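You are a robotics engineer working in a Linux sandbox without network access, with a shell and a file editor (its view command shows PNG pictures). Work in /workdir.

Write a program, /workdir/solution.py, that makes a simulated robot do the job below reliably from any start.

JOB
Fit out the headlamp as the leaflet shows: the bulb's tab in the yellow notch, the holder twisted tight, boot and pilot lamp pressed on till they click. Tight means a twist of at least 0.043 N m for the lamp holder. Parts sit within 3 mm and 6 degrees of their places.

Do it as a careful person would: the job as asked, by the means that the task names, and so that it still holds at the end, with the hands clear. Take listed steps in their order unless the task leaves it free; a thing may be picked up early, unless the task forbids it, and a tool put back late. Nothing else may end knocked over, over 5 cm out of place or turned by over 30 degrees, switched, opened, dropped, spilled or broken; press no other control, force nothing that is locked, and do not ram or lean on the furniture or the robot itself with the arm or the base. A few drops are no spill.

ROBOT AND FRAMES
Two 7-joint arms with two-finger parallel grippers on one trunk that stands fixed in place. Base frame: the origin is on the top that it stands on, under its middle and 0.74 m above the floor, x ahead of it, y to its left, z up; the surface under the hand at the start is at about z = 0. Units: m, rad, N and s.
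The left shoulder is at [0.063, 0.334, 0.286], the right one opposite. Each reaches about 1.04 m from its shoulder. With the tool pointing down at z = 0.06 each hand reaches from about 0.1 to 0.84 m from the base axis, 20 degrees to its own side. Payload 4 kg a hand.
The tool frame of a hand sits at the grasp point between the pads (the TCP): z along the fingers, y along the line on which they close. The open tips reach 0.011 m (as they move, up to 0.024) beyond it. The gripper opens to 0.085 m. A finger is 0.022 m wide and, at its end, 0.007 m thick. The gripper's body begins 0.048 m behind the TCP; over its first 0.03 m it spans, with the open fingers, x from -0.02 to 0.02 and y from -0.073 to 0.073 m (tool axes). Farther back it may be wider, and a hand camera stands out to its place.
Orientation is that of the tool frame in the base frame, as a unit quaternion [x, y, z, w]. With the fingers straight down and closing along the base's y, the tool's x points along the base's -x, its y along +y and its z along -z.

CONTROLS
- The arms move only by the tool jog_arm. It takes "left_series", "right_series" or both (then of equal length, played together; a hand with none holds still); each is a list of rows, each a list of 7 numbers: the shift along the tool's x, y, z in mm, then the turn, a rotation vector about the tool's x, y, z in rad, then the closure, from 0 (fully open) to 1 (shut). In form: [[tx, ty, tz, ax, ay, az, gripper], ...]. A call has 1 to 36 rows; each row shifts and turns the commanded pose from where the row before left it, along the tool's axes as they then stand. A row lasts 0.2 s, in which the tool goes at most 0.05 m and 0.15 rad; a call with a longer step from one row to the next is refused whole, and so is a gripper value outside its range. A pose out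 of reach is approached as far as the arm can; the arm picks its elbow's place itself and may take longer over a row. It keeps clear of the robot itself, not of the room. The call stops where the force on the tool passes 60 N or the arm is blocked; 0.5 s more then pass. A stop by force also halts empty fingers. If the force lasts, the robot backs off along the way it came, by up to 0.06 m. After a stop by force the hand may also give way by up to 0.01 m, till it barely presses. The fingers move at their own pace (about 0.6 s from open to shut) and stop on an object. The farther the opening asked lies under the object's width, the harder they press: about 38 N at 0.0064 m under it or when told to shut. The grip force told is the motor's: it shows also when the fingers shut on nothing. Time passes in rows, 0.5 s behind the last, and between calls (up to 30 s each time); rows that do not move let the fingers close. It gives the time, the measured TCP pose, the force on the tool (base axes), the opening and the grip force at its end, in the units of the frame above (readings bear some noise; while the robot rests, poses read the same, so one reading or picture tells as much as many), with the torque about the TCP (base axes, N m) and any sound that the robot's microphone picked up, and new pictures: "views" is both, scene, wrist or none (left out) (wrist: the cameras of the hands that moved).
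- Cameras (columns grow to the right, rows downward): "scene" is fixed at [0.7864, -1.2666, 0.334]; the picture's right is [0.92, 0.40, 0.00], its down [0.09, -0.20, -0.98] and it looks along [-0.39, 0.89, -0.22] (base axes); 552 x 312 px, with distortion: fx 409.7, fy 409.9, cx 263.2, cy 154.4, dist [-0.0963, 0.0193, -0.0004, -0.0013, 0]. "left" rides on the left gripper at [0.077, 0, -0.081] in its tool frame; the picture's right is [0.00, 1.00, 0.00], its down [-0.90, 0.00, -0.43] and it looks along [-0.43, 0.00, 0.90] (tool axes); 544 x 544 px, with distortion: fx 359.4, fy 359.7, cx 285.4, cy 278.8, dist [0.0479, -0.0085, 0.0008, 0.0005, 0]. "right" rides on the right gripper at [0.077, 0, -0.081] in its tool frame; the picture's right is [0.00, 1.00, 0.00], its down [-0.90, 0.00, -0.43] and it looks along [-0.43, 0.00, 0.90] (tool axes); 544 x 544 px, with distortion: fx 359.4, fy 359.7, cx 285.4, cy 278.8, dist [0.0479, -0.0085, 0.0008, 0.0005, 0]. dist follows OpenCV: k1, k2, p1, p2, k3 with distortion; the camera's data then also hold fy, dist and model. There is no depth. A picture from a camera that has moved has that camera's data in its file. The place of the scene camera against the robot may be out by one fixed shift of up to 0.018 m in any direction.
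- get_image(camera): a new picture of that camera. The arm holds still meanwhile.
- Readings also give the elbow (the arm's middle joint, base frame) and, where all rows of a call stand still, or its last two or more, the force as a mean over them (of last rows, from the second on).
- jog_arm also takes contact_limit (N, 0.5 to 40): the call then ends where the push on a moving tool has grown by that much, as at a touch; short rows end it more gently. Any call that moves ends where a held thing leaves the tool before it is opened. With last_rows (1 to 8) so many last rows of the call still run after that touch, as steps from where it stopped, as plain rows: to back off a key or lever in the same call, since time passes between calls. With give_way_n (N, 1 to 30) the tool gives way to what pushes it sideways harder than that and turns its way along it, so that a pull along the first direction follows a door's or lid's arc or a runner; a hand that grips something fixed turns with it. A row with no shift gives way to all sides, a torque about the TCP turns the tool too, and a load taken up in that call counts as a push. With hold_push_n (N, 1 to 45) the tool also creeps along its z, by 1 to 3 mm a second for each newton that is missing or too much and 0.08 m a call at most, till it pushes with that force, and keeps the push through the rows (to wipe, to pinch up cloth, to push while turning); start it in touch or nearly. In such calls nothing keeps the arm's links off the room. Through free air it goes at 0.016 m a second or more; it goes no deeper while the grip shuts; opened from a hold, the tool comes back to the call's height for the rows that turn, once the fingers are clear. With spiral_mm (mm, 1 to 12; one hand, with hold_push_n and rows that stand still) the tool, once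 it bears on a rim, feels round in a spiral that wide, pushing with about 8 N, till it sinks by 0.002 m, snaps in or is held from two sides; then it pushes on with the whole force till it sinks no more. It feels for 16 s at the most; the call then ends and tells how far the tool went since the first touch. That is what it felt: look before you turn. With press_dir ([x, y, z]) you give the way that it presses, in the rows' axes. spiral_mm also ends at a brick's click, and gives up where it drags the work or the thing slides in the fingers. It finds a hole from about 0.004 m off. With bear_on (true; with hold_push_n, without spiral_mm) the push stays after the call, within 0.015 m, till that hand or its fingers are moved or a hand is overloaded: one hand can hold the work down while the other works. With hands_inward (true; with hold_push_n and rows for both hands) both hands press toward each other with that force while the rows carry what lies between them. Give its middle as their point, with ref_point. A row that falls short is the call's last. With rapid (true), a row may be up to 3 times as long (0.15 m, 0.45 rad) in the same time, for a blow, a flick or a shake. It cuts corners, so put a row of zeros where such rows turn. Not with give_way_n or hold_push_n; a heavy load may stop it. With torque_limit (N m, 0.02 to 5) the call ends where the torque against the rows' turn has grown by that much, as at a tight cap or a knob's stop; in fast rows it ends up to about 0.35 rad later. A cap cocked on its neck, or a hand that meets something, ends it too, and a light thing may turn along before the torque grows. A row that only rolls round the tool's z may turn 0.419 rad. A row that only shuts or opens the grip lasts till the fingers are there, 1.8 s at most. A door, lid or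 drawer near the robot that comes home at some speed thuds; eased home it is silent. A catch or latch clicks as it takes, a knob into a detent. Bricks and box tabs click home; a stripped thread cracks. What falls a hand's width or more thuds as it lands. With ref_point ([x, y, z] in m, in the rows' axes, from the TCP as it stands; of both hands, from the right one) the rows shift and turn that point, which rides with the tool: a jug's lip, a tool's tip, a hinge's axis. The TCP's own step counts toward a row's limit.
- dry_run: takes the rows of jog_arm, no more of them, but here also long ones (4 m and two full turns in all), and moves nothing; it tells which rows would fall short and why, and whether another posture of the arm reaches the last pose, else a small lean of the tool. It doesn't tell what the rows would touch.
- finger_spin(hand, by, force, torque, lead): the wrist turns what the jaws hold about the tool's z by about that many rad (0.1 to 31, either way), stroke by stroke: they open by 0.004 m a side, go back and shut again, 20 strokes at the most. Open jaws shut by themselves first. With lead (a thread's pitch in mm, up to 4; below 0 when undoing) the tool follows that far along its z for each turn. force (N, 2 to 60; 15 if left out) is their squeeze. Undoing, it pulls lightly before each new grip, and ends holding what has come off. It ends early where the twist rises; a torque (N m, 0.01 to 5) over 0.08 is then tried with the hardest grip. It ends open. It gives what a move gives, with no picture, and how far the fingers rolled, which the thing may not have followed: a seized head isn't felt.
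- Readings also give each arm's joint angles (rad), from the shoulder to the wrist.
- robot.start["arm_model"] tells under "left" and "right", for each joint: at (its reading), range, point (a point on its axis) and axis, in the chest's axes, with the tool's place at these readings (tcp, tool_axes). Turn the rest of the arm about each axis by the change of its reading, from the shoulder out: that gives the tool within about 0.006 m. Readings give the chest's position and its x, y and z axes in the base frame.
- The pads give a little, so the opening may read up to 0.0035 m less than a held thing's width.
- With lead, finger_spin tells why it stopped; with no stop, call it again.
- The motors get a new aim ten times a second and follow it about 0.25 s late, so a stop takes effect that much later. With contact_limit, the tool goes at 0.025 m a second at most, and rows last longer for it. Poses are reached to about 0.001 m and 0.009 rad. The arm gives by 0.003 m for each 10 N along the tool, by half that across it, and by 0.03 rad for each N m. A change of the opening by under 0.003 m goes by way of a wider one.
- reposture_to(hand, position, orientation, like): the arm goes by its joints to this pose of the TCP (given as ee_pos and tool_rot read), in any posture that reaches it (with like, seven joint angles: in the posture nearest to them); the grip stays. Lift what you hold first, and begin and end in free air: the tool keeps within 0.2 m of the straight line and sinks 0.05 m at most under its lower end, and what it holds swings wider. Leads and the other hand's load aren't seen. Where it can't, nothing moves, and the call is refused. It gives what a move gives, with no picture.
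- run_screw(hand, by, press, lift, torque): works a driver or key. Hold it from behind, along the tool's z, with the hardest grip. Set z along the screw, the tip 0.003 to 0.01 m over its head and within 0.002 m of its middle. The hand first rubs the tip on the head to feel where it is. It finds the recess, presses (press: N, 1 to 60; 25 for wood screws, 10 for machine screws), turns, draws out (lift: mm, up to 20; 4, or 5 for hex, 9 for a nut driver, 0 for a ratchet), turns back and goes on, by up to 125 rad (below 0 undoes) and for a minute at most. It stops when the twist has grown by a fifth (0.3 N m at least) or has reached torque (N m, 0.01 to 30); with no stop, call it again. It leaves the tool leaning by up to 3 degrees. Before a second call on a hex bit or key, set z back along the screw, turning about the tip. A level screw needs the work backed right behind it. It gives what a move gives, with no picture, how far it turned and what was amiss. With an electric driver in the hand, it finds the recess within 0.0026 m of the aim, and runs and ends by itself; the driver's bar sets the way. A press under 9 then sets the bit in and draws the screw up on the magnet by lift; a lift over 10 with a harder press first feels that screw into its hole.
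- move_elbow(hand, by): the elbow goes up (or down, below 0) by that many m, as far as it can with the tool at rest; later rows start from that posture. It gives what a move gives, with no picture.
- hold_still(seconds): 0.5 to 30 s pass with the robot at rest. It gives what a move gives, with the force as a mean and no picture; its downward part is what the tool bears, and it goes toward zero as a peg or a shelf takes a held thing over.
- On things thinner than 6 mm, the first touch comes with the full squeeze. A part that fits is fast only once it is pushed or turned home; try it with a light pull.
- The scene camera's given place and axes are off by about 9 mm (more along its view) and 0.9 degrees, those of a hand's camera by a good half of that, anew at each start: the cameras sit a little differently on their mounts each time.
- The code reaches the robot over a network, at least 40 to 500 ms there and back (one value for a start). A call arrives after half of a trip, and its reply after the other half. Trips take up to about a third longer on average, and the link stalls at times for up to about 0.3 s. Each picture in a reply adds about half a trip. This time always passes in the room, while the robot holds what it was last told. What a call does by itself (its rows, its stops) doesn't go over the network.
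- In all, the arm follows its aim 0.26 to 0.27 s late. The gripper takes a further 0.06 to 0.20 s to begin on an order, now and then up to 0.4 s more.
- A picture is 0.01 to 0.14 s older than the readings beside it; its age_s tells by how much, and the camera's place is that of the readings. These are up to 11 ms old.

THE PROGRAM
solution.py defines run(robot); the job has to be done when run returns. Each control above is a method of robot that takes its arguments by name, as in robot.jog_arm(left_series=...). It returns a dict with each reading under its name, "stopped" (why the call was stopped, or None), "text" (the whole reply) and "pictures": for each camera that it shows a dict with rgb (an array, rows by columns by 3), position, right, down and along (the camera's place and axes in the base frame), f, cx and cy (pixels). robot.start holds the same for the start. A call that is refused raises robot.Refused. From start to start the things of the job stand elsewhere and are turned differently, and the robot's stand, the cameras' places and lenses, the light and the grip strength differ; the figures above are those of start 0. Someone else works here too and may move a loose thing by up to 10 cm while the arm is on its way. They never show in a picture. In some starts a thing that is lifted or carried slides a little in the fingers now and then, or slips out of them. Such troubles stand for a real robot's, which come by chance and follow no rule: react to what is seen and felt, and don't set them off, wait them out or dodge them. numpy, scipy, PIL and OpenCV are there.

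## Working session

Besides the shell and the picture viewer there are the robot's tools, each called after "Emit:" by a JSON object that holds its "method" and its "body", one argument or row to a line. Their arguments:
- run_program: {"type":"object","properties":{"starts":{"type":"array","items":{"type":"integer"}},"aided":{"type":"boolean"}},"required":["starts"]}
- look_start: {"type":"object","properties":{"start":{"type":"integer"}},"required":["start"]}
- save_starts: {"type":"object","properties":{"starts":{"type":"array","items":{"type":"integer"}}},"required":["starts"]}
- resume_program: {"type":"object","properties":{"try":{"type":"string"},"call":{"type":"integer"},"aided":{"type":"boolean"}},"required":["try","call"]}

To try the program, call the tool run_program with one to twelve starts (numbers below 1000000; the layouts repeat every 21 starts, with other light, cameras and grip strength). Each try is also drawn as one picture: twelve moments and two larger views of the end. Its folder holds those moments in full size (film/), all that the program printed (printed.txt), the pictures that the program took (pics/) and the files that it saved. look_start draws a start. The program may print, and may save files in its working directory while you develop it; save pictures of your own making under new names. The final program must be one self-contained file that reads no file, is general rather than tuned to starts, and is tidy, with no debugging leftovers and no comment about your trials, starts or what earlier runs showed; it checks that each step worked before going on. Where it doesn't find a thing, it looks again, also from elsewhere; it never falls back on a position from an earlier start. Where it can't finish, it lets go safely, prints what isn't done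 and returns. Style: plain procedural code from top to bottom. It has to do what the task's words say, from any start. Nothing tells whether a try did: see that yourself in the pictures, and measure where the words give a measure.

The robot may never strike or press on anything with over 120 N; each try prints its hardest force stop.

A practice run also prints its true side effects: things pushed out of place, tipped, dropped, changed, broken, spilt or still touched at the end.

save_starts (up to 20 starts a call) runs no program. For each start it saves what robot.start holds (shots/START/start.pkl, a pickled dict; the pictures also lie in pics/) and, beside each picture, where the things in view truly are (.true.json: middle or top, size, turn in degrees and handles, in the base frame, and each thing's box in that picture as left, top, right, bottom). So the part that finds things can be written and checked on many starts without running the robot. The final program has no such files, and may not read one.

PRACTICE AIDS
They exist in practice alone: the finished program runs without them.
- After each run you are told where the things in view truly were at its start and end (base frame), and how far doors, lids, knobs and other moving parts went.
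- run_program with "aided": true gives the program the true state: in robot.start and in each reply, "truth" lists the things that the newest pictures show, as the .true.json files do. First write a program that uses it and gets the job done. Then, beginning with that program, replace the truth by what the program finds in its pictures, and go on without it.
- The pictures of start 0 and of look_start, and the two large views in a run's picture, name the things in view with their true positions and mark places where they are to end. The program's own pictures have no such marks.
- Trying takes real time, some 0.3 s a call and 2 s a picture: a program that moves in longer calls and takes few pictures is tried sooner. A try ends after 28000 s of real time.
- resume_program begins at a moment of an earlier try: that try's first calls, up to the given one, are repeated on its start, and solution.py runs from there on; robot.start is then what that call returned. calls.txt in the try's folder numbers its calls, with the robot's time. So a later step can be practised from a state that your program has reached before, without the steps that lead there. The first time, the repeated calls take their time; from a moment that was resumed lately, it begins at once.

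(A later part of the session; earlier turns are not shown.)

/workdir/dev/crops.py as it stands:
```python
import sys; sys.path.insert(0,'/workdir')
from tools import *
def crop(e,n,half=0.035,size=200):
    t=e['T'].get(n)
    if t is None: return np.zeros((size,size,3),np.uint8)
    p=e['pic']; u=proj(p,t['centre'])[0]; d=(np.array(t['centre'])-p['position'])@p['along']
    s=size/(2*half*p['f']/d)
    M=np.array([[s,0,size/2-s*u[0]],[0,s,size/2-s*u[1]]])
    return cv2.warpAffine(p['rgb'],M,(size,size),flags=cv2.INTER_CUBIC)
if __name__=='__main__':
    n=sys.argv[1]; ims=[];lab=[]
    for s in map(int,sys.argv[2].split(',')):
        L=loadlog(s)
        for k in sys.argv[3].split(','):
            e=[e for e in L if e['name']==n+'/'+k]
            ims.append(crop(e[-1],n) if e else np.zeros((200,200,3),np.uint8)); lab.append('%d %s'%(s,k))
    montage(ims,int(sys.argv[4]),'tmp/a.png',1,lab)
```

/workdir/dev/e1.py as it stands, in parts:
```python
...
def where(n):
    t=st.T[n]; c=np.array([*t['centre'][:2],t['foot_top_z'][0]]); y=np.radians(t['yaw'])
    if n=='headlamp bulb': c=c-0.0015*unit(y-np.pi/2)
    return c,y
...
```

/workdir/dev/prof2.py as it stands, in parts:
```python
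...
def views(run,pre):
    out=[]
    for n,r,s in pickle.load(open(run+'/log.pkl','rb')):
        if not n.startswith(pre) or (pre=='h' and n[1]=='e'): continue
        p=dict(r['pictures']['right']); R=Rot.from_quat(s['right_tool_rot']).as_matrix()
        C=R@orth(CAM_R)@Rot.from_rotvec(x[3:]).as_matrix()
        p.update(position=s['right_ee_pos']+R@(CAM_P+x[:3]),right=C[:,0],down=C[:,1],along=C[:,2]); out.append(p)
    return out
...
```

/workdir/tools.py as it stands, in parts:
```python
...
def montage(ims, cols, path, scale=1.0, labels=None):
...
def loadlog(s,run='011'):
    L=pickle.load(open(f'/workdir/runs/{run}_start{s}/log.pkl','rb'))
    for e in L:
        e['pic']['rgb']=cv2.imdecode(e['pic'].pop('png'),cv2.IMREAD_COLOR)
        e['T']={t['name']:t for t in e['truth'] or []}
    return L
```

View /workdir/tmp/a.png

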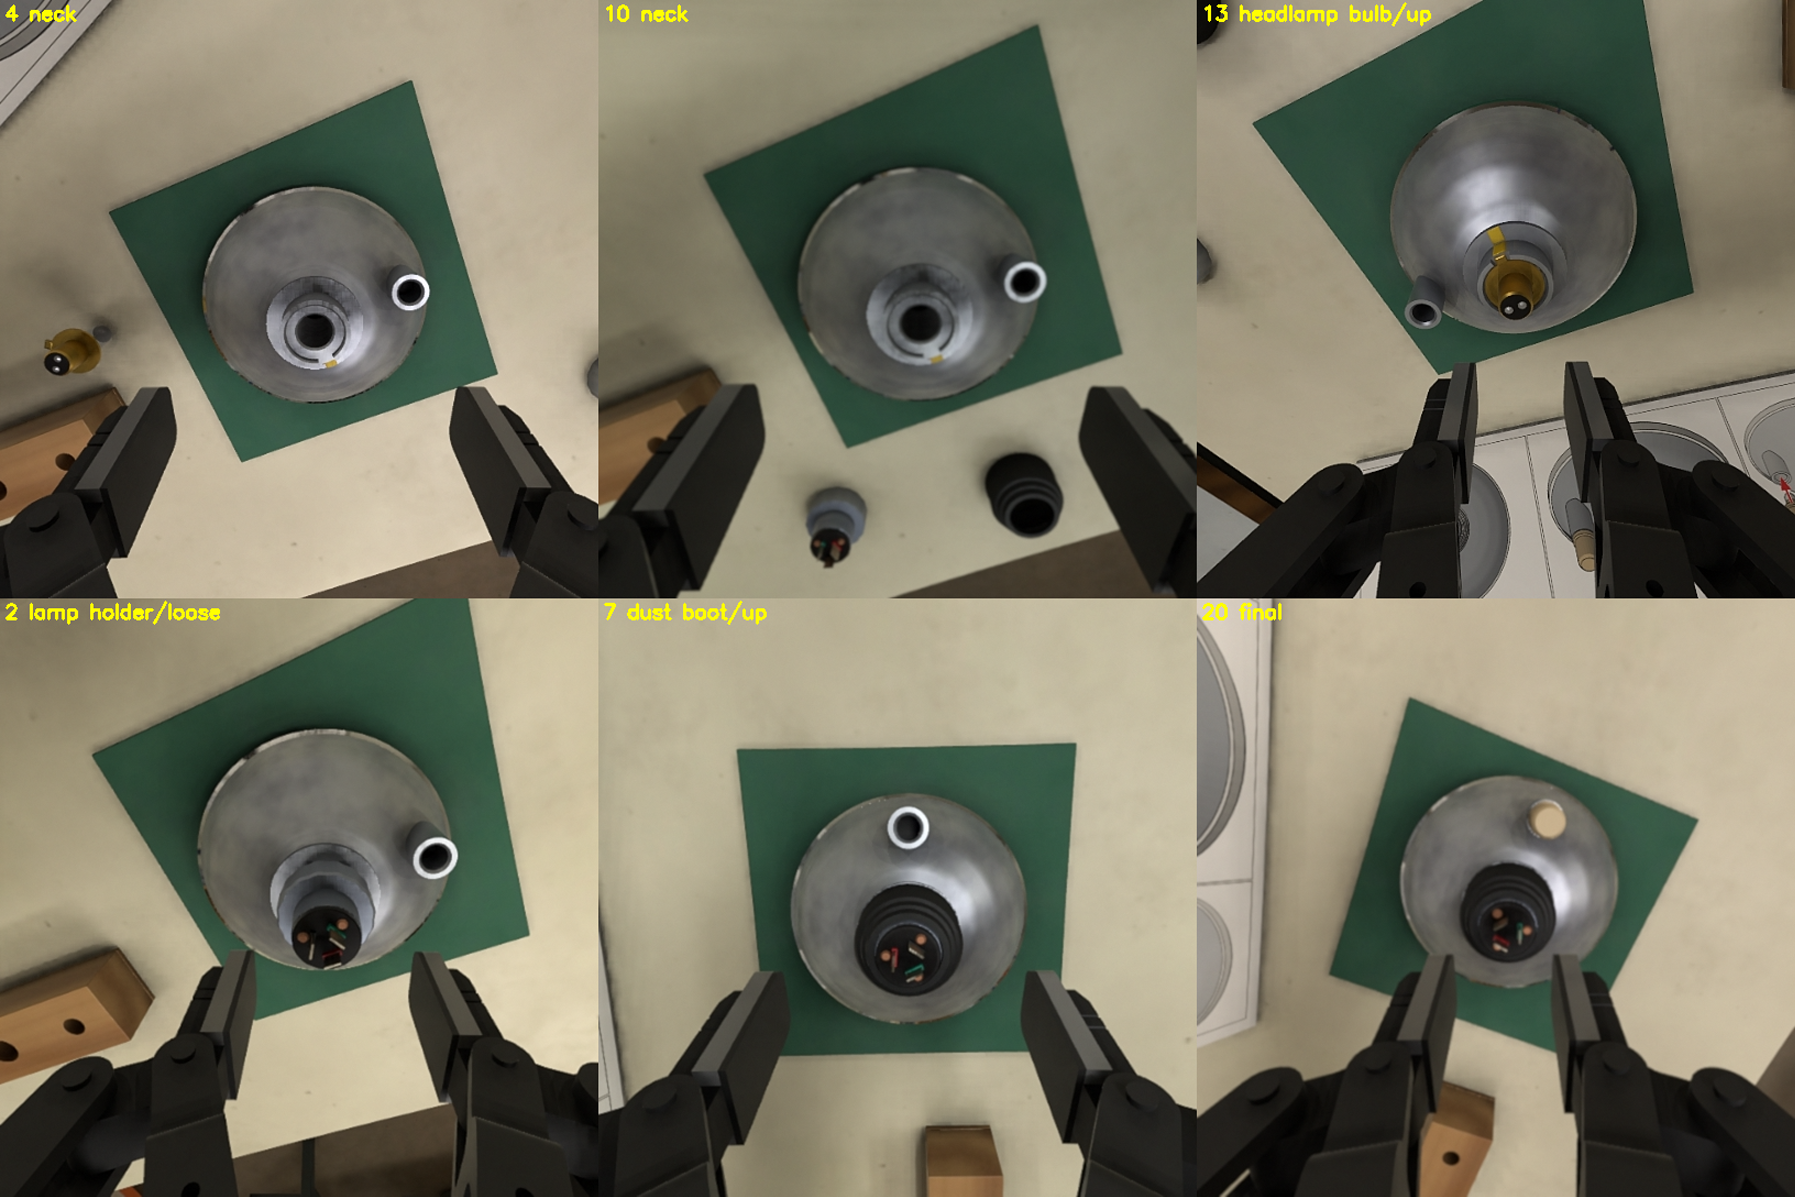

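```bash
mkdir -p /workdir/src; cd /workdir; cat > src/a_head.py <<'E'
"""Fit out a headlamp with one arm: bulb, lamp holder, dust boot and pilot lamp, in that order."""
import math
from types import SimpleNamespace as Bag

import cv2
import numpy as np
from scipy.ndimage import gaussian_filter1d, map_coordinates
from scipy.spatial.transform import Rotation

MM = 0.001
UP = np.array([0.0, 0.0, 1.0])
MAT_TOP = 3 * MM
MAT_HALF = 95 * MM

arm = Bag()     # the robot, the working hand, its last reading and its commanded pose
cam = Bag()     # the hand camera's mount and the table's colour as that camera sees it
lamp = Bag()    # the headlamp's axis, its turn and its pilot socket


# ---------------------------------------------------------------- geometry

def heading(angle):
    return np.array([math.cos(angle), math.sin(angle), 0.0])


def bearing(vector):
    return math.atan2(vector[1], vector[0])


def wrap(angle, lowest=-math.pi):
    return (angle - lowest) % (2 * math.pi) + lowest


def unit(vectors):
    return vectors / (np.linalg.norm(vectors, axis=-1, keepdims=True) + 1e-12)


def turn(rotvec):
    return Rotation.from_rotvec(rotvec).as_matrix()


def at_height(point, z):
    return np.array([point[0], point[1], z])


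def ramp(values, low, high):
    """0 at low, 1 at high, straight between them."""
    return np.clip((values - low) / (high - low), 0, 1)


def solve(residuals, start, scales, spread=None):
    """Robust Gauss-Newton, one round for each scale; spread keeps the result near the start."""
    start = np.array(start, float)
    prior = np.full(len(start), 1e-3) if spread is None else np.array(spread, float) ** -2
    x = start.copy()
    for scale in scales:
        r = residuals(x)
        slopes = np.array([(residuals(x + 1e-6 * e) - r) / 1e-6 for e in np.eye(len(x))]).T
        slopes[np.abs(slopes) > 1e6] = 0
        weighted = slopes / (1 + (r / scale) ** 2)[:, None]
        x -= np.linalg.solve(slopes.T @ weighted + np.diag(prior), weighted.T @ r + prior * (x - start))
    return x

E
cat > src/b_cam.py <<'E'

# ---------------------------------------------------------------- pictures

def make_view(picture, tcp=None, tool=None, opening=None):
    """A picture with its lens and place; with a tool pose, the place follows from the camera's mount."""
    view = Bag(rgb=picture["rgb"].astype(np.float32), tcp=tcp, tool=tool, opening=opening, tint=None, clear=None,
               lens=np.array([[picture["f"], 0, picture["cx"]], [0, picture["fy"], picture["cy"]], [0, 0, 1]]),
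               dist=np.array(picture["dist"], float), eye=np.array(picture["position"], float),
               axes=np.column_stack([picture["right"], picture["down"], picture["along"]]))
    if tcp is not None:
        place_view(view, cam.at, cam.axes)
    return view


def place_view(view, at, axes):
    view.eye, view.axes = view.tcp + view.tool @ at, view.tool @ axes


def project(view, points):
    local = (np.asarray(points) - view.eye) @ view.axes
    depth = np.maximum(local[..., 2], 5 * MM)
    x, y = local[..., 0] / depth, local[..., 1] / depth
    k1, k2, p1, p2, k3 = view.dist
    r2 = np.minimum(x * x + y * y, 1.6)
    gain = 1 + r2 * (k1 + r2 * (k2 + r2 * k3))
    u = x * gain + 2 * p1 * x * y + p2 * (r2 + 2 * x * x)
    v = y * gain + 2 * p2 * x * y + p1 * (r2 + 2 * y * y)
    return np.stack([u * view.lens[0, 0] + view.lens[0, 2], v * view.lens[1, 1] + view.lens[1, 2]], -1)


def sight_lines(view, pixels):
    """The rays through these pixels, in the camera's axes."""
    flat = cv2.undistortPoints(np.asarray(pixels, float).reshape(-1, 1, 2), view.lens, view.dist).reshape(-1, 2)
    return np.column_stack([flat, np.ones(len(flat))])


def on_plane(view, pixels, z):
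    rays = sight_lines(view, pixels) @ view.axes.T
    return view.eye + rays * ((z - view.eye[2]) / np.minimum(rays[:, 2], -0.02))[:, None]


def sample(image, pixels):
    """The image between its pixels; zero outside it."""
    if image.ndim == 3:
        return np.stack([sample(image[..., c], pixels) for c in range(image.shape[2])], -1)
    return map_coordinates(image, [pixels[..., 1], pixels[..., 0]], order=1, cval=0.0)


def finger_tip(opening):
    """How far the fingertips reach beyond the TCP at this opening."""
    swing = min(0.8, max(0.0, opening / 2 - 5 * MM) / 0.057)
    return 24 * MM - 0.057 * (1 - math.sqrt(1 - swing ** 2))


def clear_of_fingers(view):
    """1 where the picture shows the room, 0 on the fingers and along its border."""
    if view.clear is None:
        view.clear = np.zeros(view.rgb.shape[:2], np.float32)
        view.clear[3:-3, 3:-3] = 1
        gap, tip = view.opening / 2, finger_tip(view.opening)
        pad = [(x, y, z) for x in (-0.012, 0.012) for y in (gap - 0.0005, gap + 0.009) for z in (tip + 0.001, tip - 0.04)]
        link = [(x, y, z) for x in (-0.014, 0.014) for y, z in
                ((gap + 0.004, tip - 0.006), (gap + 0.016, tip - 0.012), (gap + 0.022, tip - 0.04), (gap, tip - 0.04))]
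        knuckle = [(x, y, z) for x in (-0.015, 0.02) for y, z in
                   ((gap, tip - 0.04), (gap + 0.035, tip - 0.035), (gap + 0.055, tip - 0.07), (gap * 0.6, tip - 0.085))]
        for side in (1, -1):
            for block in (pad, link, knuckle):
                corners = project(view, view.tcp + (np.array(block) * [1, side, 1]) @ view.tool.T)
                cv2.fillConvexPoly(view.clear, cv2.convexHull(np.round(corners).astype(np.int32)), 0)
    return view.clear


def greenness(rgb):
    return (rgb[..., 1] - np.maximum(rgb[..., 0], 0.9 * rgb[..., 2])) / (rgb.sum(-1) + 10)


def find_edges(image, pixels, normals, reach):
    """Along each normal, the offset and strength of the sharpest change, nearer ones preferred."""
    steps = np.arange(-reach - 2, reach + 2.01, 0.5)
    profiles = sample(image, pixels[:, None] + normals[:, None] * steps[:, None])
    change = gaussian_filter1d(profiles, 1.4, axis=1, order=1, mode="nearest") * 2
    strength = np.linalg.norm(change, axis=-1) if image.ndim == 3 else np.maximum(change, 0)
    before, here, after = strength[:, 3:-5], strength[:, 4:-4], strength[:, 5:-3]
    peaks = here * (here >= before) * (here >= after)
    rows, best = np.arange(len(pixels)), np.argmax(np.sqrt(peaks) * np.exp(-(steps[4:-4] / reach) ** 2), 1)
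    a, b, c = before[rows, best], here[rows, best], after[rows, best]
    return steps[4:-4][best] + 0.25 * np.clip((a - c) / (a - 2 * b + c - 1e-9), -1, 1), peaks[rows, best]


# ---------------------------------------------------------------- the mat, and the camera's mount

def mat_outline(view):
    """Pixels round the largest green patch, or None."""
    green = (cv2.GaussianBlur(greenness(view.rgb), (0, 0), 0.8) > 0.045).astype(np.uint8)
    outlines = cv2.findContours(green, cv2.RETR_EXTERNAL, cv2.CHAIN_APPROX_NONE)[0]
    outline = max(outlines, key=cv2.contourArea, default=None)
    return None if outline is None or len(outline) < 200 else outline[:, 0].astype(float)


def mat_edge_rays(view, outline):
    along = unit(gaussian_filter1d(outline, 4, axis=0, order=1, mode="wrap"))[::4]
    pixels, outward = outline[::4], along[:, ::-1] * [-1, 1]
    red = view.rgb[..., 0]
    inside, outside = sample(red, pixels - 5 * outward), sample(red, pixels + 5 * outward)
    offsets, _ = find_edges(red, pixels, outward, 4)
    return sight_lines(view, (pixels + outward * offsets[:, None])[(outside > 2 * inside) & (inside > 0)])


def mat_misfit(view, rays, x, y, yaw):
    """Each ray's distance in pixels from the nearest side of the mat."""
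    misfits = []
    for side in range(4):
        outward = heading(yaw + side * math.pi / 2)
        point = np.array([x, y, MAT_TOP]) + outward * MAT_HALF
        if (view.eye - point) @ outward > 0:
            point[2] = 0
        normal = np.cross(np.cross(UP, outward), point - view.eye) @ view.axes
        misfits.append(rays @ normal / math.hypot(normal[0], normal[1]) * view.lens[0, 0])
    return np.take_along_axis(np.array(misfits), np.abs(misfits).argmin(0)[None], 0)[0]


def calibrate(views):
    """Fits the camera's mount to the mat's edges. Gives the mat's middle and turn, or None."""
    seen = [(view, outline) for view in views for outline in [mat_outline(view)] if outline is not None]
    boxes = [cv2.minAreaRect(on_plane(view, outline, MAT_TOP)[:, :2].astype(np.float32)) for view, outline in seen]
    whole = [k for k, box in enumerate(boxes) if np.abs(np.array(box[1]) - 2 * MAT_HALF).max() < 0.03]
    if len(whole) < 4:
        return None
    edges = [(seen[k][0], mat_edge_rays(*seen[k])) for k in whole]
    middle, _, degrees = boxes[whole[0]]

    def misfit(x):
        for view, _ in edges:
            place_view(view, cam.at + x[:3], cam.axes @ turn(x[3:6]))
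        return np.concatenate([mat_misfit(view, rays, *x[6:]) for view, rays in edges])

    x = solve(misfit, [0, 0, 0, 0, 0, 0, *middle, math.radians(degrees)], [20, 10, 5, 3, 2, 1, 1, 0.7, 0.7])
    good = np.median(np.abs(misfit(x))) < 1.0
    if good:
        cam.at, cam.axes = cam.at + x[:3], cam.axes @ turn(x[3:6])
    for view in views:
        place_view(view, cam.at, cam.axes)
    return (np.array([x[6], x[7], 0]), x[8]) if good else None

E
cat > dev/h.py <<'E'
import os; os.environ['OMP_NUM_THREADS']=os.environ['OPENBLAS_NUM_THREADS']='1'
import sys,glob,time; sys.path.insert(0,'/workdir')
from tools import *
for f in sorted(glob.glob('/workdir/src/[a-z]_*.py')): exec(compile(open(f).read(),f,'exec'))
np.set_printoptions(suppress=True,precision=2,linewidth=220)
ALL=(2,3,4,7,8,10,11,12,13,15,16,20)
def nominal(e):
    h=e['hand']; p=np.array(e['r'][h+'_ee_pos']); R=Rotation.from_quat(e['r'][h+'_tool_rot']).as_matrix()
    v=make_view(e['pic']); u,_,w=np.linalg.svd(R.T@v.axes); cam.at=R.T@(v.eye-p); cam.axes=u@w
def mk(e):
    h=e['hand']; v=make_view(e['pic'],np.array(e['r'][h+'_ee_pos']),Rotation.from_quat(e['r'][h+'_tool_rot']).as_matrix(),e['r'][h+'_opening']); v.name=e['name']; v.T=e['T']; return v
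def prep(s,run='011'):
    L=loadlog(s,run); nominal(L[0]); V=[mk(e) for e in L[:6]]
    m=calibrate(V); V+=[mk(e) for e in L[6:]]
    if 'learn_table' in globals(): learn_table(V[:6],*m)
    return V,m
E
python - <<'E'
exec(open('/workdir/dev/h.py').read())
for s in ALL:
    L=loadlog(s); nominal(L[0]); a0,A0=cam.at,cam.axes; V=[mk(e) for e in L[:6]]; t=time.time(); m=calibrate(V)
    res=[np.median(np.abs(mat_misfit(v,mat_edge_rays(v,mat_outline(v)),*m[0][:2],m[1]))) for v in V]
    print(s,a0*1000,(cam.at-a0)*1000,Rotation.from_matrix(A0.T@cam.axes).as_rotvec()*1000,m[0]*1000,round(np.degrees(m[1]),2),np.array(res),round(time.time()-t,2))
    if s==2: print(L[0]['T'].keys())
E
```

```text
2 [ 77.     0.58 -80.86] [-0.76 -6.43 -4.39] [-11.07  -0.45  -9.76] [572.31 403.91   0.  ] 45.11 [0.12 0.17 0.15 0.16 0.15 0.37] 0.61
dict_keys(['headlamp', 'headlamp bulb', 'lamp holder', 'dust boot', 'pilot lamp', 'leaflet', 'lamp block'])
3 [ 78.15  -0.57 -80.92] [2.57 0.46 0.08] [-18.    -5.01  -9.48] [ 473.95 -501.87    0.  ] 45.24 [0.38 0.25 0.15 0.21 0.17 0.13] 0.55
4 [ 75.52   0.25 -81.05] [ 4.29 -0.32 -6.02] [9.18 7.64 3.15] [ 473.9 -501.9    0. ] 45.11 [0.38 0.17 0.28 0.1  0.12 0.16] 0.59
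7 [ 78.28   0.02 -81.02] [-3.4   2.9   0.47] [ 7.83 -3.55 13.33] [ 474.   -501.82    0.  ] 44.34 [0.29 0.1  0.1  0.34 0.16 0.12] 0.63
8 [ 77.24  -0.88 -81.49] [ 1.79  0.61 -9.62] [ -0.13  -0.25 -16.45] [ 474.13 -501.81    0.  ] 45.45 [0.22 0.77 0.22 0.26 0.09 0.07] 0.56
10 [ 76.36   1.33 -80.88] [-4.28 -4.59  6.98] [-8.5   5.08  3.81] [ 474.03 -501.74    0.  ] 44.36 [0.25 0.17 0.27 0.67 0.13 0.56] 0.56
11 [ 76.35   1.1  -81.32] [-3.45  2.41  5.06] [-2.82 -9.41 10.  ] [ 473.87 -501.66    0.  ] 44.74 [0.16 0.12 0.1  0.41 0.17 0.21] 0.61
12 [ 76.06   1.21 -81.2 ] [ 1.23 -3.2   3.05] [-16.32  10.18  -6.51] [ 473.87 -501.91    0.  ] 45.2 [0.16 0.18 0.35 0.16 0.16 0.18] 0.61
13 [ 77.52  -1.07 -81.29] [ 4.22 -3.1  -6.98] [8.47 9.59 4.18] [ 474.07 -501.74    0.  ] 45.35 [0.46 0.1  0.2  0.1  0.13 0.23] 0.61
15 [ 78.23   0.48 -81.14] [4.52 1.99 0.4 ] [  0.6   11.3  -14.57] [ 474.07 -501.94    0.  ] 45.67 [0.31 0.14 0.22 0.31 0.17 0.18] 0.6
16 [ 76.26   0.95 -81.24] [-3.28 -3.15  4.34] [  1.05  -1.25 -12.86] [ 473.95 -501.94    0.  ] 44.9 [0.27 0.17 0.25 0.19 0.09 0.2 ] 0.56
20 [ 75.75  -0.22 -81.39] [-2.89  2.52  2.26] [ 8.17 -1.33 -8.52] [ 473.8  -501.79    0.  ] 45.78 [0.16 0.35 0.24 0.33 0.14 0.46] 0.62
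```

```bash
cd /workdir; python - <<'E'
import sys; sys.path.insert(0,'dev')
from crops import *
ims=[];lab=[]
for s,n,ks in ((3,'headlamp bulb',('look1','lying')),(11,'lamp holder',('look1','lying')),(11,'headlamp bulb',('at','over')),(7,'headlamp bulb',('at',)),(20,'pilot lamp',('at',)),(11,'pilot lamp',('at',))):
    L=loadlog(s)
    es=[e for e in L if e['name'] in [n+'/'+k for k in ks]]
    if n=='lamp holder': es=es[1:]
    for e in es: ims.append(crop(e,n,0.035,400)); lab.append('%d %s'%(s,e['name'][-9:]))
montage(ims,4,'tmp/a.png',1,lab)
E
```

```text
(no output)
```

View /workdir/tmp/a.png

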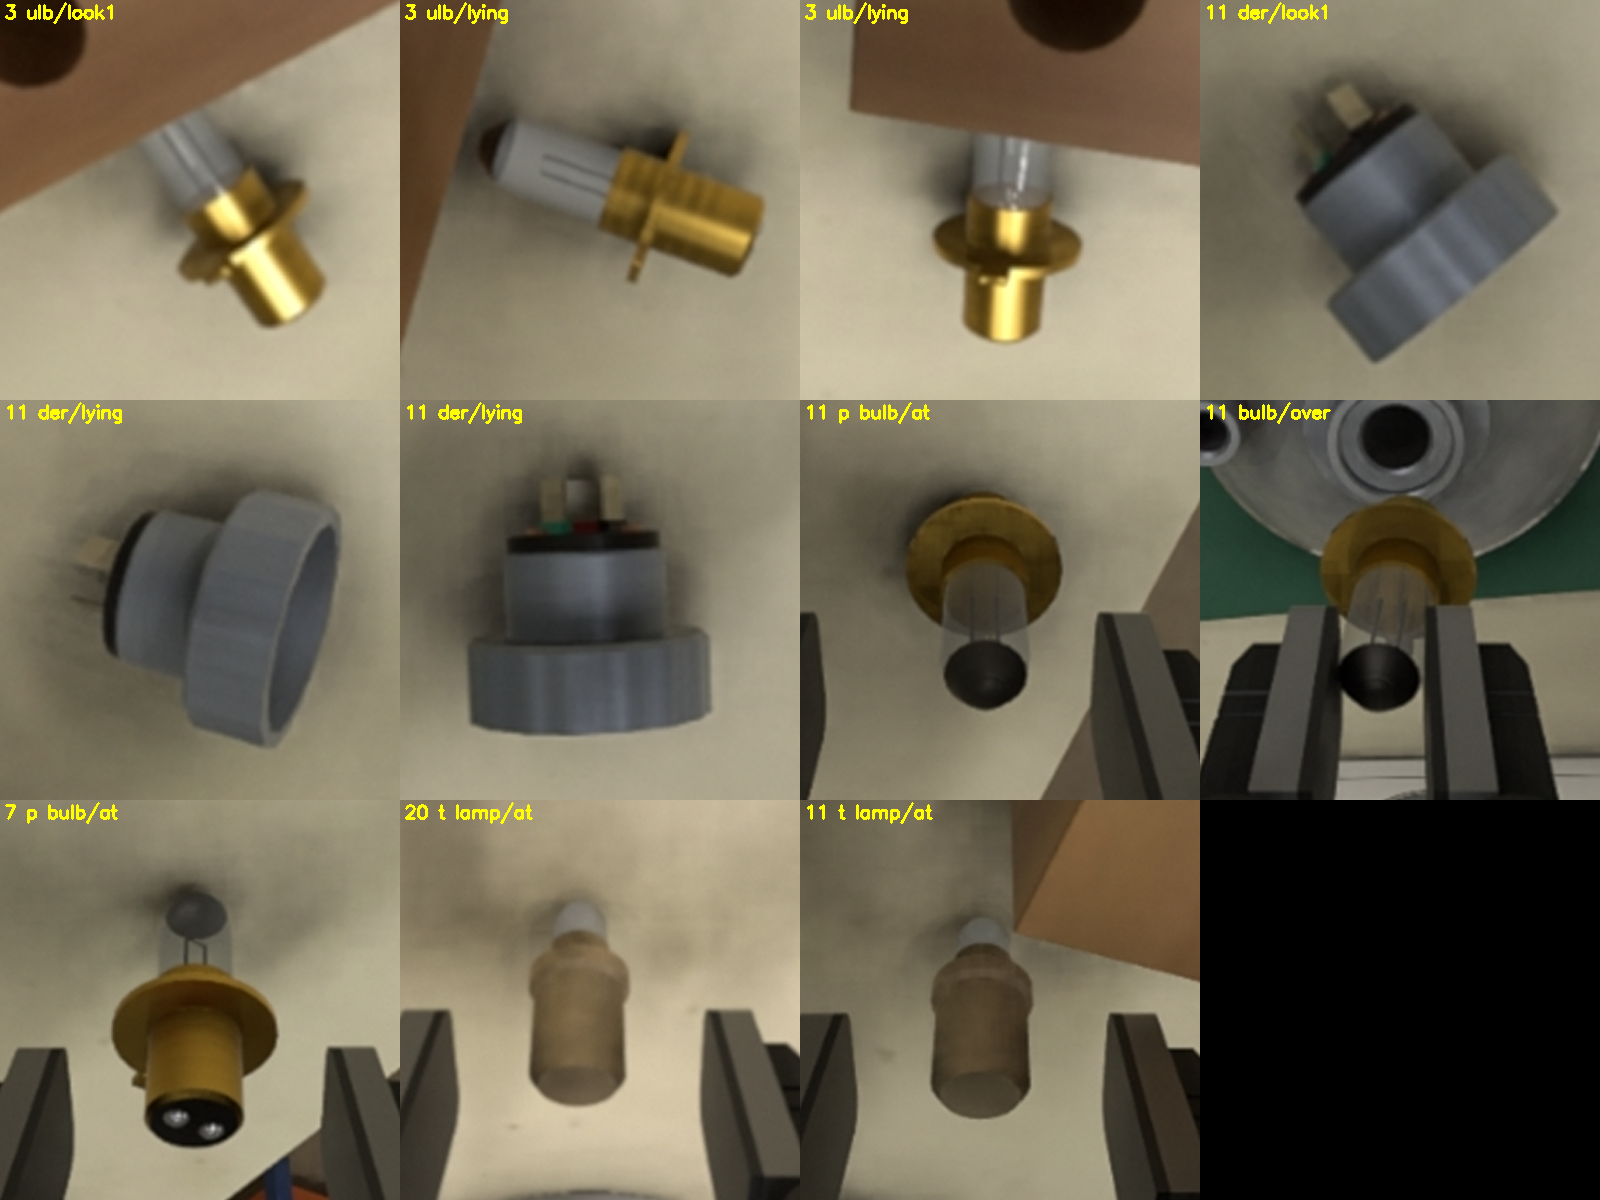

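```bash
cd /workdir; cat > src/c_model.py <<'E'

# ---------------------------------------------------------------- the parts as stacks of cylinders

NOTHING, GLASS, BRASS, BLACK, SLATE, TAN, STEEL = range(7)

BULB = Bag(name="bulb", colour=BRASS, height=52 * MM, bores=[],
           stack=[(4.0, 0.5, 3, BLACK), (6.0, 3, 5, BLACK), (6.8, 5, 26, GLASS), (7.5, 26, 34, BRASS), (13.5, 34, 35.4, BRASS),
                  (7.5, 35.4, 50.4, BRASS), (6.9, 50.4, 51.6, BLACK)])
HOLDER = Bag(name="lamp holder", colour=SLATE, height=40 * MM, bores=[],
             stack=[(20.4, 0, 12.8, SLATE), (13.4, 12.8, 28, SLATE), (13.0, 28, 30.3, BLACK)])
BOOT = Bag(name="dust boot", colour=BLACK, height=30 * MM, bores=[(20.5, 0), (14, 30), (14, 26)],
           stack=[(24, 0, 17.5, BLACK), (22, 17.5, 22, BLACK), (19.6, 22, 26, BLACK), (17, 26, 30, BLACK)])
PILOT = Bag(name="pilot lamp", colour=TAN, height=37 * MM, bores=[],
            stack=[(4.6, 1, 10, GLASS), (5.3, 10, 17, TAN), (8.2, 17, 21, TAN), (7.5, 21, 36, TAN), (6.5, 36, 37, TAN)])


def render(part, foot, axis, view, rays):
    """What each ray (base axes) meets of a part standing on foot along axis: its material, and the point."""
    start = view.eye - foot
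    z0, dz = start @ axis, rays @ axis
    dz = np.where(np.abs(dz) < 1e-9, 1e-9, dz)
    flat0, flat = start - z0 * axis, rays - dz[:, None] * axis
    a, b, c = (flat * flat).sum(1) + 1e-12, flat @ flat0, flat0 @ flat0
    material, depth = np.zeros(len(rays), np.uint8), np.full(len(rays), 9.0)
    for radius, bottom, top, made_of in part.stack:
        root = np.sqrt(np.maximum(b * b - a * (c - (radius * MM) ** 2), 0))
        ends = (bottom * MM - z0) / dz, (top * MM - z0) / dz
        enter = np.maximum((-b - root) / a, np.minimum(*ends))
        hit = (enter < np.minimum((-b + root) / a, np.maximum(*ends))) & (enter < depth)
        material[hit], depth[hit] = made_of, enter[hit]
    if part.bores:
        reach = [((z * MM - z0) / dz, radius * MM) for radius, z in part.bores]
        material[np.all([a * t * t + 2 * b * t + c < radius ** 2 for t, radius in reach], 0)] = NOTHING
    return material, view.eye + rays * depth[:, None]


def window(view, centre, radius, cells):
    """A square of about cells x cells pixels round a point, with their rays."""
    distance = max(0.03, (centre - view.eye) @ view.axes[:, 2])
    half = radius / distance * view.lens[0, 0] * np.linalg.norm(centre - view.eye) / distance
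    step = max(1.0, 2 * half / cells)
    offsets = np.arange(-half, half, step)
    pixels = np.stack(np.meshgrid(offsets, offsets), -1) + project(view, centre)
    return pixels, sight_lines(view, pixels) @ view.axes.T, step


def outline(part, foot, axis, view):
    """Points where a material of the part ends in the picture: pixels, outward normals, places."""
    pixels, rays, step = window(view, foot + axis * part.height / 2, 34 * MM, 220)
    material, places = render(part, foot, axis, view, rays)
    material, places = material.reshape(pixels.shape[:2]), places.reshape(*pixels.shape[:2], 3)
    found = [(np.zeros((0, 2)), np.zeros((0, 2)), np.zeros((0, 3)))]
    for made_of in (BRASS, BLACK, SLATE, TAN):
        for line in cv2.findContours((material == made_of).astype(np.uint8), cv2.RETR_LIST, cv2.CHAIN_APPROX_NONE)[0]:
            if len(line) > 20:
                along = gaussian_filter1d(line[:, 0].astype(float), 2, axis=0, order=1, mode="wrap")
                straight = np.linalg.norm(along, axis=1) > 0.85
                (x, y), normals = line[straight, 0].T, unit(along[straight])[:, ::-1] * [-1, 1]
                found.append((pixels[y, x] + 0.45 * step * normals, normals, places[y, x]))
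    pixels, normals, places = (np.concatenate(column) for column in zip(*found))
    clear = clear_of_fingers(view)
    keep = (sample(clear, pixels + 3 * normals) > 0.9) & (sample(clear, pixels - 2 * normals) > 0.9)
    return pixels[keep], normals[keep], places[keep]


# ---------------------------------------------------------------- colours

def learn_table(views, middle, yaw):
    """Takes the table's colour from a band round the mat."""
    band = [middle + heading(yaw + side * math.pi / 2) * (MAT_HALF + gap) + heading(yaw + (side + 1) * math.pi / 2) * along
            for side in range(4) for gap in (0.015, 0.03) for along in np.linspace(-0.1, 0.1, 21)]
    colours = np.concatenate([sample(view.rgb, project(view, band)) for view in views])
    cam.table = np.median(colours[colours.sum(1) > 0.6 * np.median(colours.sum(1))], 0)


def tint(view):
    """Each pixel against the table's colour: log brightness, redness and yellowness."""
    if view.tint is None:
        share = view.rgb / cam.table.astype(np.float32)
        level = share.mean(2)
        hue = cv2.GaussianBlur((share[..., :2] - share[..., 1:]) / (level[..., None] + 0.08), (0, 0), 0.7)
        view.tint = np.dstack([np.log(level + 0.08), hue])
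    return view.tint


def snap_to_edges(part, views, place, start, spread, reaches=(5, 3, 2, 2)):
    """Fits the part's outline to the edges in the views. place(x) gives its foot and axis.
    Gives x and the share of the outline that then lies on an edge."""
    x, share = np.array(start, float), 0.0
    for reach in reaches:
        foot, axis = place(x)
        matches, count = [], 0
        for view in views:
            pixels, normals, places = outline(part, foot, axis, view)
            if len(pixels):
                offsets, strength = find_edges(tint(view) * np.float32([1, 2.5, 2.5]), pixels, normals, reach)
                weight = np.sqrt(ramp(strength, 0.012, 0.06))
                matches.append((view, places - foot, normals, (project(view, places) * normals).sum(1) + offsets, weight))
                count += len(pixels)
        if count < 20:
            return x, 0.0

        def misfit(y):
            new_foot, new_axis = place(y)
            swing = turn(np.cross(axis, new_axis))
            return np.concatenate([((project(view, new_foot + arms @ swing.T) * normals).sum(1) - edge) * weight
                                   for view, arms, normals, edge, weight in matches] + [(y - start) / spread * 0.5])

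        x = solve(misfit, x, [reach / 2, reach / 3])
        weight = np.concatenate([match[4] for match in matches])
        share = np.mean(weight * (np.abs(misfit(x)[:count]) < 1.2 * weight))
    return x, share

E
cat >> dev/h.py <<'E'
NAMES={'headlamp bulb':BULB,'lamp holder':HOLDER,'dust boot':BOOT,'pilot lamp':PILOT}
def prep(s,run='011'):
    L=loadlog(s,run); nominal(L[0]); V=[mk(e) for e in L[:6]]
    m=calibrate(V)
    Z=turn([0,0,(m[1]-math.pi/4)]); cam.at,cam.axes=Z@cam.at,Z@cam.axes
    V=[mk(e) for e in L]; m=(m[0],math.pi/4)
    learn_table(V[:6],*m)
    return V,m
def tpose(t):
    y=math.radians(t['yaw']); c=np.array([*t['centre'][:2],t['foot_top_z'][0]])
    if t['name']=='headlamp bulb': c=c-0.0015*heading(y-np.pi/2)
    return c,y
def draw(part,foot,axis,v,size=300,half=0.035):
    c=foot+axis*part.height/2; u=project(v,c); d=(c-v.eye)@v.axes[:,2]; s=size/(2*half*v.lens[0,0]/d)
    im=cv2.warpAffine(v.rgb.astype(np.uint8),np.array([[s,0,size/2-s*u[0]],[0,s,size/2-s*u[1]]]),(size,size),flags=cv2.INTER_CUBIC)
    for q in outline(part,foot,axis,v)[0][::2]:
        x,y=np.round((q-u)*s+size/2).astype(int)
        if 0<=x<size and 0<=y<size: im[y,x]=(255,0,255)
    return im
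E
python - <<'E'
exec(open('/workdir/dev/h.py').read())
ims=[]; 
for s in (2,8,13,20):
    V,m=prep(s); print(s,cam.table,np.degrees(m[1]))
    for n,part in NAMES.items():
        out=[]
        for v in V:
            if v.name in [n+'/'+k for k in('look1','look2','at')]:
                c,y=tpose(v.T[n]); t=time.time()
                x,sh=snap_to_edges(part,[v],lambda x:(c+[*x,0],UP),[0,0],np.array([.01,.01]))
                out.append('%s %s %.2f'%(v.name.split('/')[1],x*1000,sh))
                if v.name.endswith('at') and s in(8,13,20): ims.append(draw(part,c+[*x,0],UP,v,400))
        print('  ',part.name,out,round(time.time()-t,2))
montage(ims,4,'tmp/a.png')
E
```

```text
2 [181.26 171.   143.13] 45.0
   bulb ['look1 [-0.07  0.25] 0.89', 'look2 [-0.64  0.16] 0.59', 'at [-0.46 -0.06] 0.82'] 0.1
   lamp holder ['look1 [-0.62 -0.08] 0.93', 'look2 [-0.56 -1.02] 0.94', 'at [-0.75 -0.29] 0.86'] 0.1
   dust boot ['look1 [-0.21 -0.07] 0.99', 'look2 [ 0.82 -0.77] 0.88', 'at [-0.1  -1.56] 0.81'] 0.12
   pilot lamp ['look1 [ 0.98 -0.11] 0.87', 'look2 [ 1.21 -0.7 ] 0.93', 'at [ 0.24 -0.28] 0.88'] 0.09
8 [206.41 196.79 167.69] 45.0
   bulb ['look1 [ 0.9  -0.68] 0.78', 'look2 [1.41 0.03] 0.63', 'at [ 0.69 -0.19] 0.59'] 0.11
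   lamp holder ['look1 [ 0.63 -0.48] 0.96', 'look2 [ 0.61 -0.81] 0.96', 'at [ 0.72 -1.06] 0.87'] 0.11
   dust boot ['look1 [-0.1 -0.2] 0.87', 'look2 [ 0.38 -0.37] 0.80', 'at [ 0.42 -0.42] 0.86'] 0.13
   pilot lamp ['look1 [0.88 0.59] 0.96', 'look2 [1.83 0.08] 0.96', 'at [2.   0.03] 0.89'] 0.1
13 [163.37 153.89 132.64] 45.0
   bulb ['look1 [ 0.73 -0.3 ] 0.75', 'look2 [0.02 0.13] 0.62', 'at [-0.47  0.08] 0.61'] 0.11
   lamp holder ['look1 [ 0.46 -0.05] 0.96', 'look2 [-0.46 -0.06] 0.47', 'look2 [0.18 0.52] 0.96', 'look2 [0.2  0.42] 0.97', 'at [0.37 0.42] 0.87'] 0.12
   dust boot ['look1 [ 0.24 -0.25] 0.87', 'look2 [ 0.78 -0.57] 0.91', 'at [ 0.25 -0.52] 0.84'] 0.14
   pilot lamp ['look1 [0.39 0.23] 0.95', 'look2 [1.07 0.  ] 0.99', 'at [1.33 0.06] 0.86'] 0.11
20 [200.42 187.18 160.16] 45.0
   bulb ['look1 [ 0.32 -0.05] 0.73', 'look2 [0.73 0.25] 0.71', 'at [0.63 0.21] 0.75'] 0.13
   lamp holder ['look1 [0.53 1.11] 0.95', 'look2 [0.15 0.45] 0.91', 'at [0.33 0.75] 0.83'] 0.14
   dust boot ['look1 [0.2  0.47] 0.88', 'look2 [ 0.31 -0.38] 0.90', 'at [-0.18 -0.06] 0.76'] 0.16
   pilot lamp ['look1 [1.15 0.25] 0.91', 'look2 [0.72 0.3 ] 0.82', 'at [0.21 0.69] 0.77'] 0.13
```

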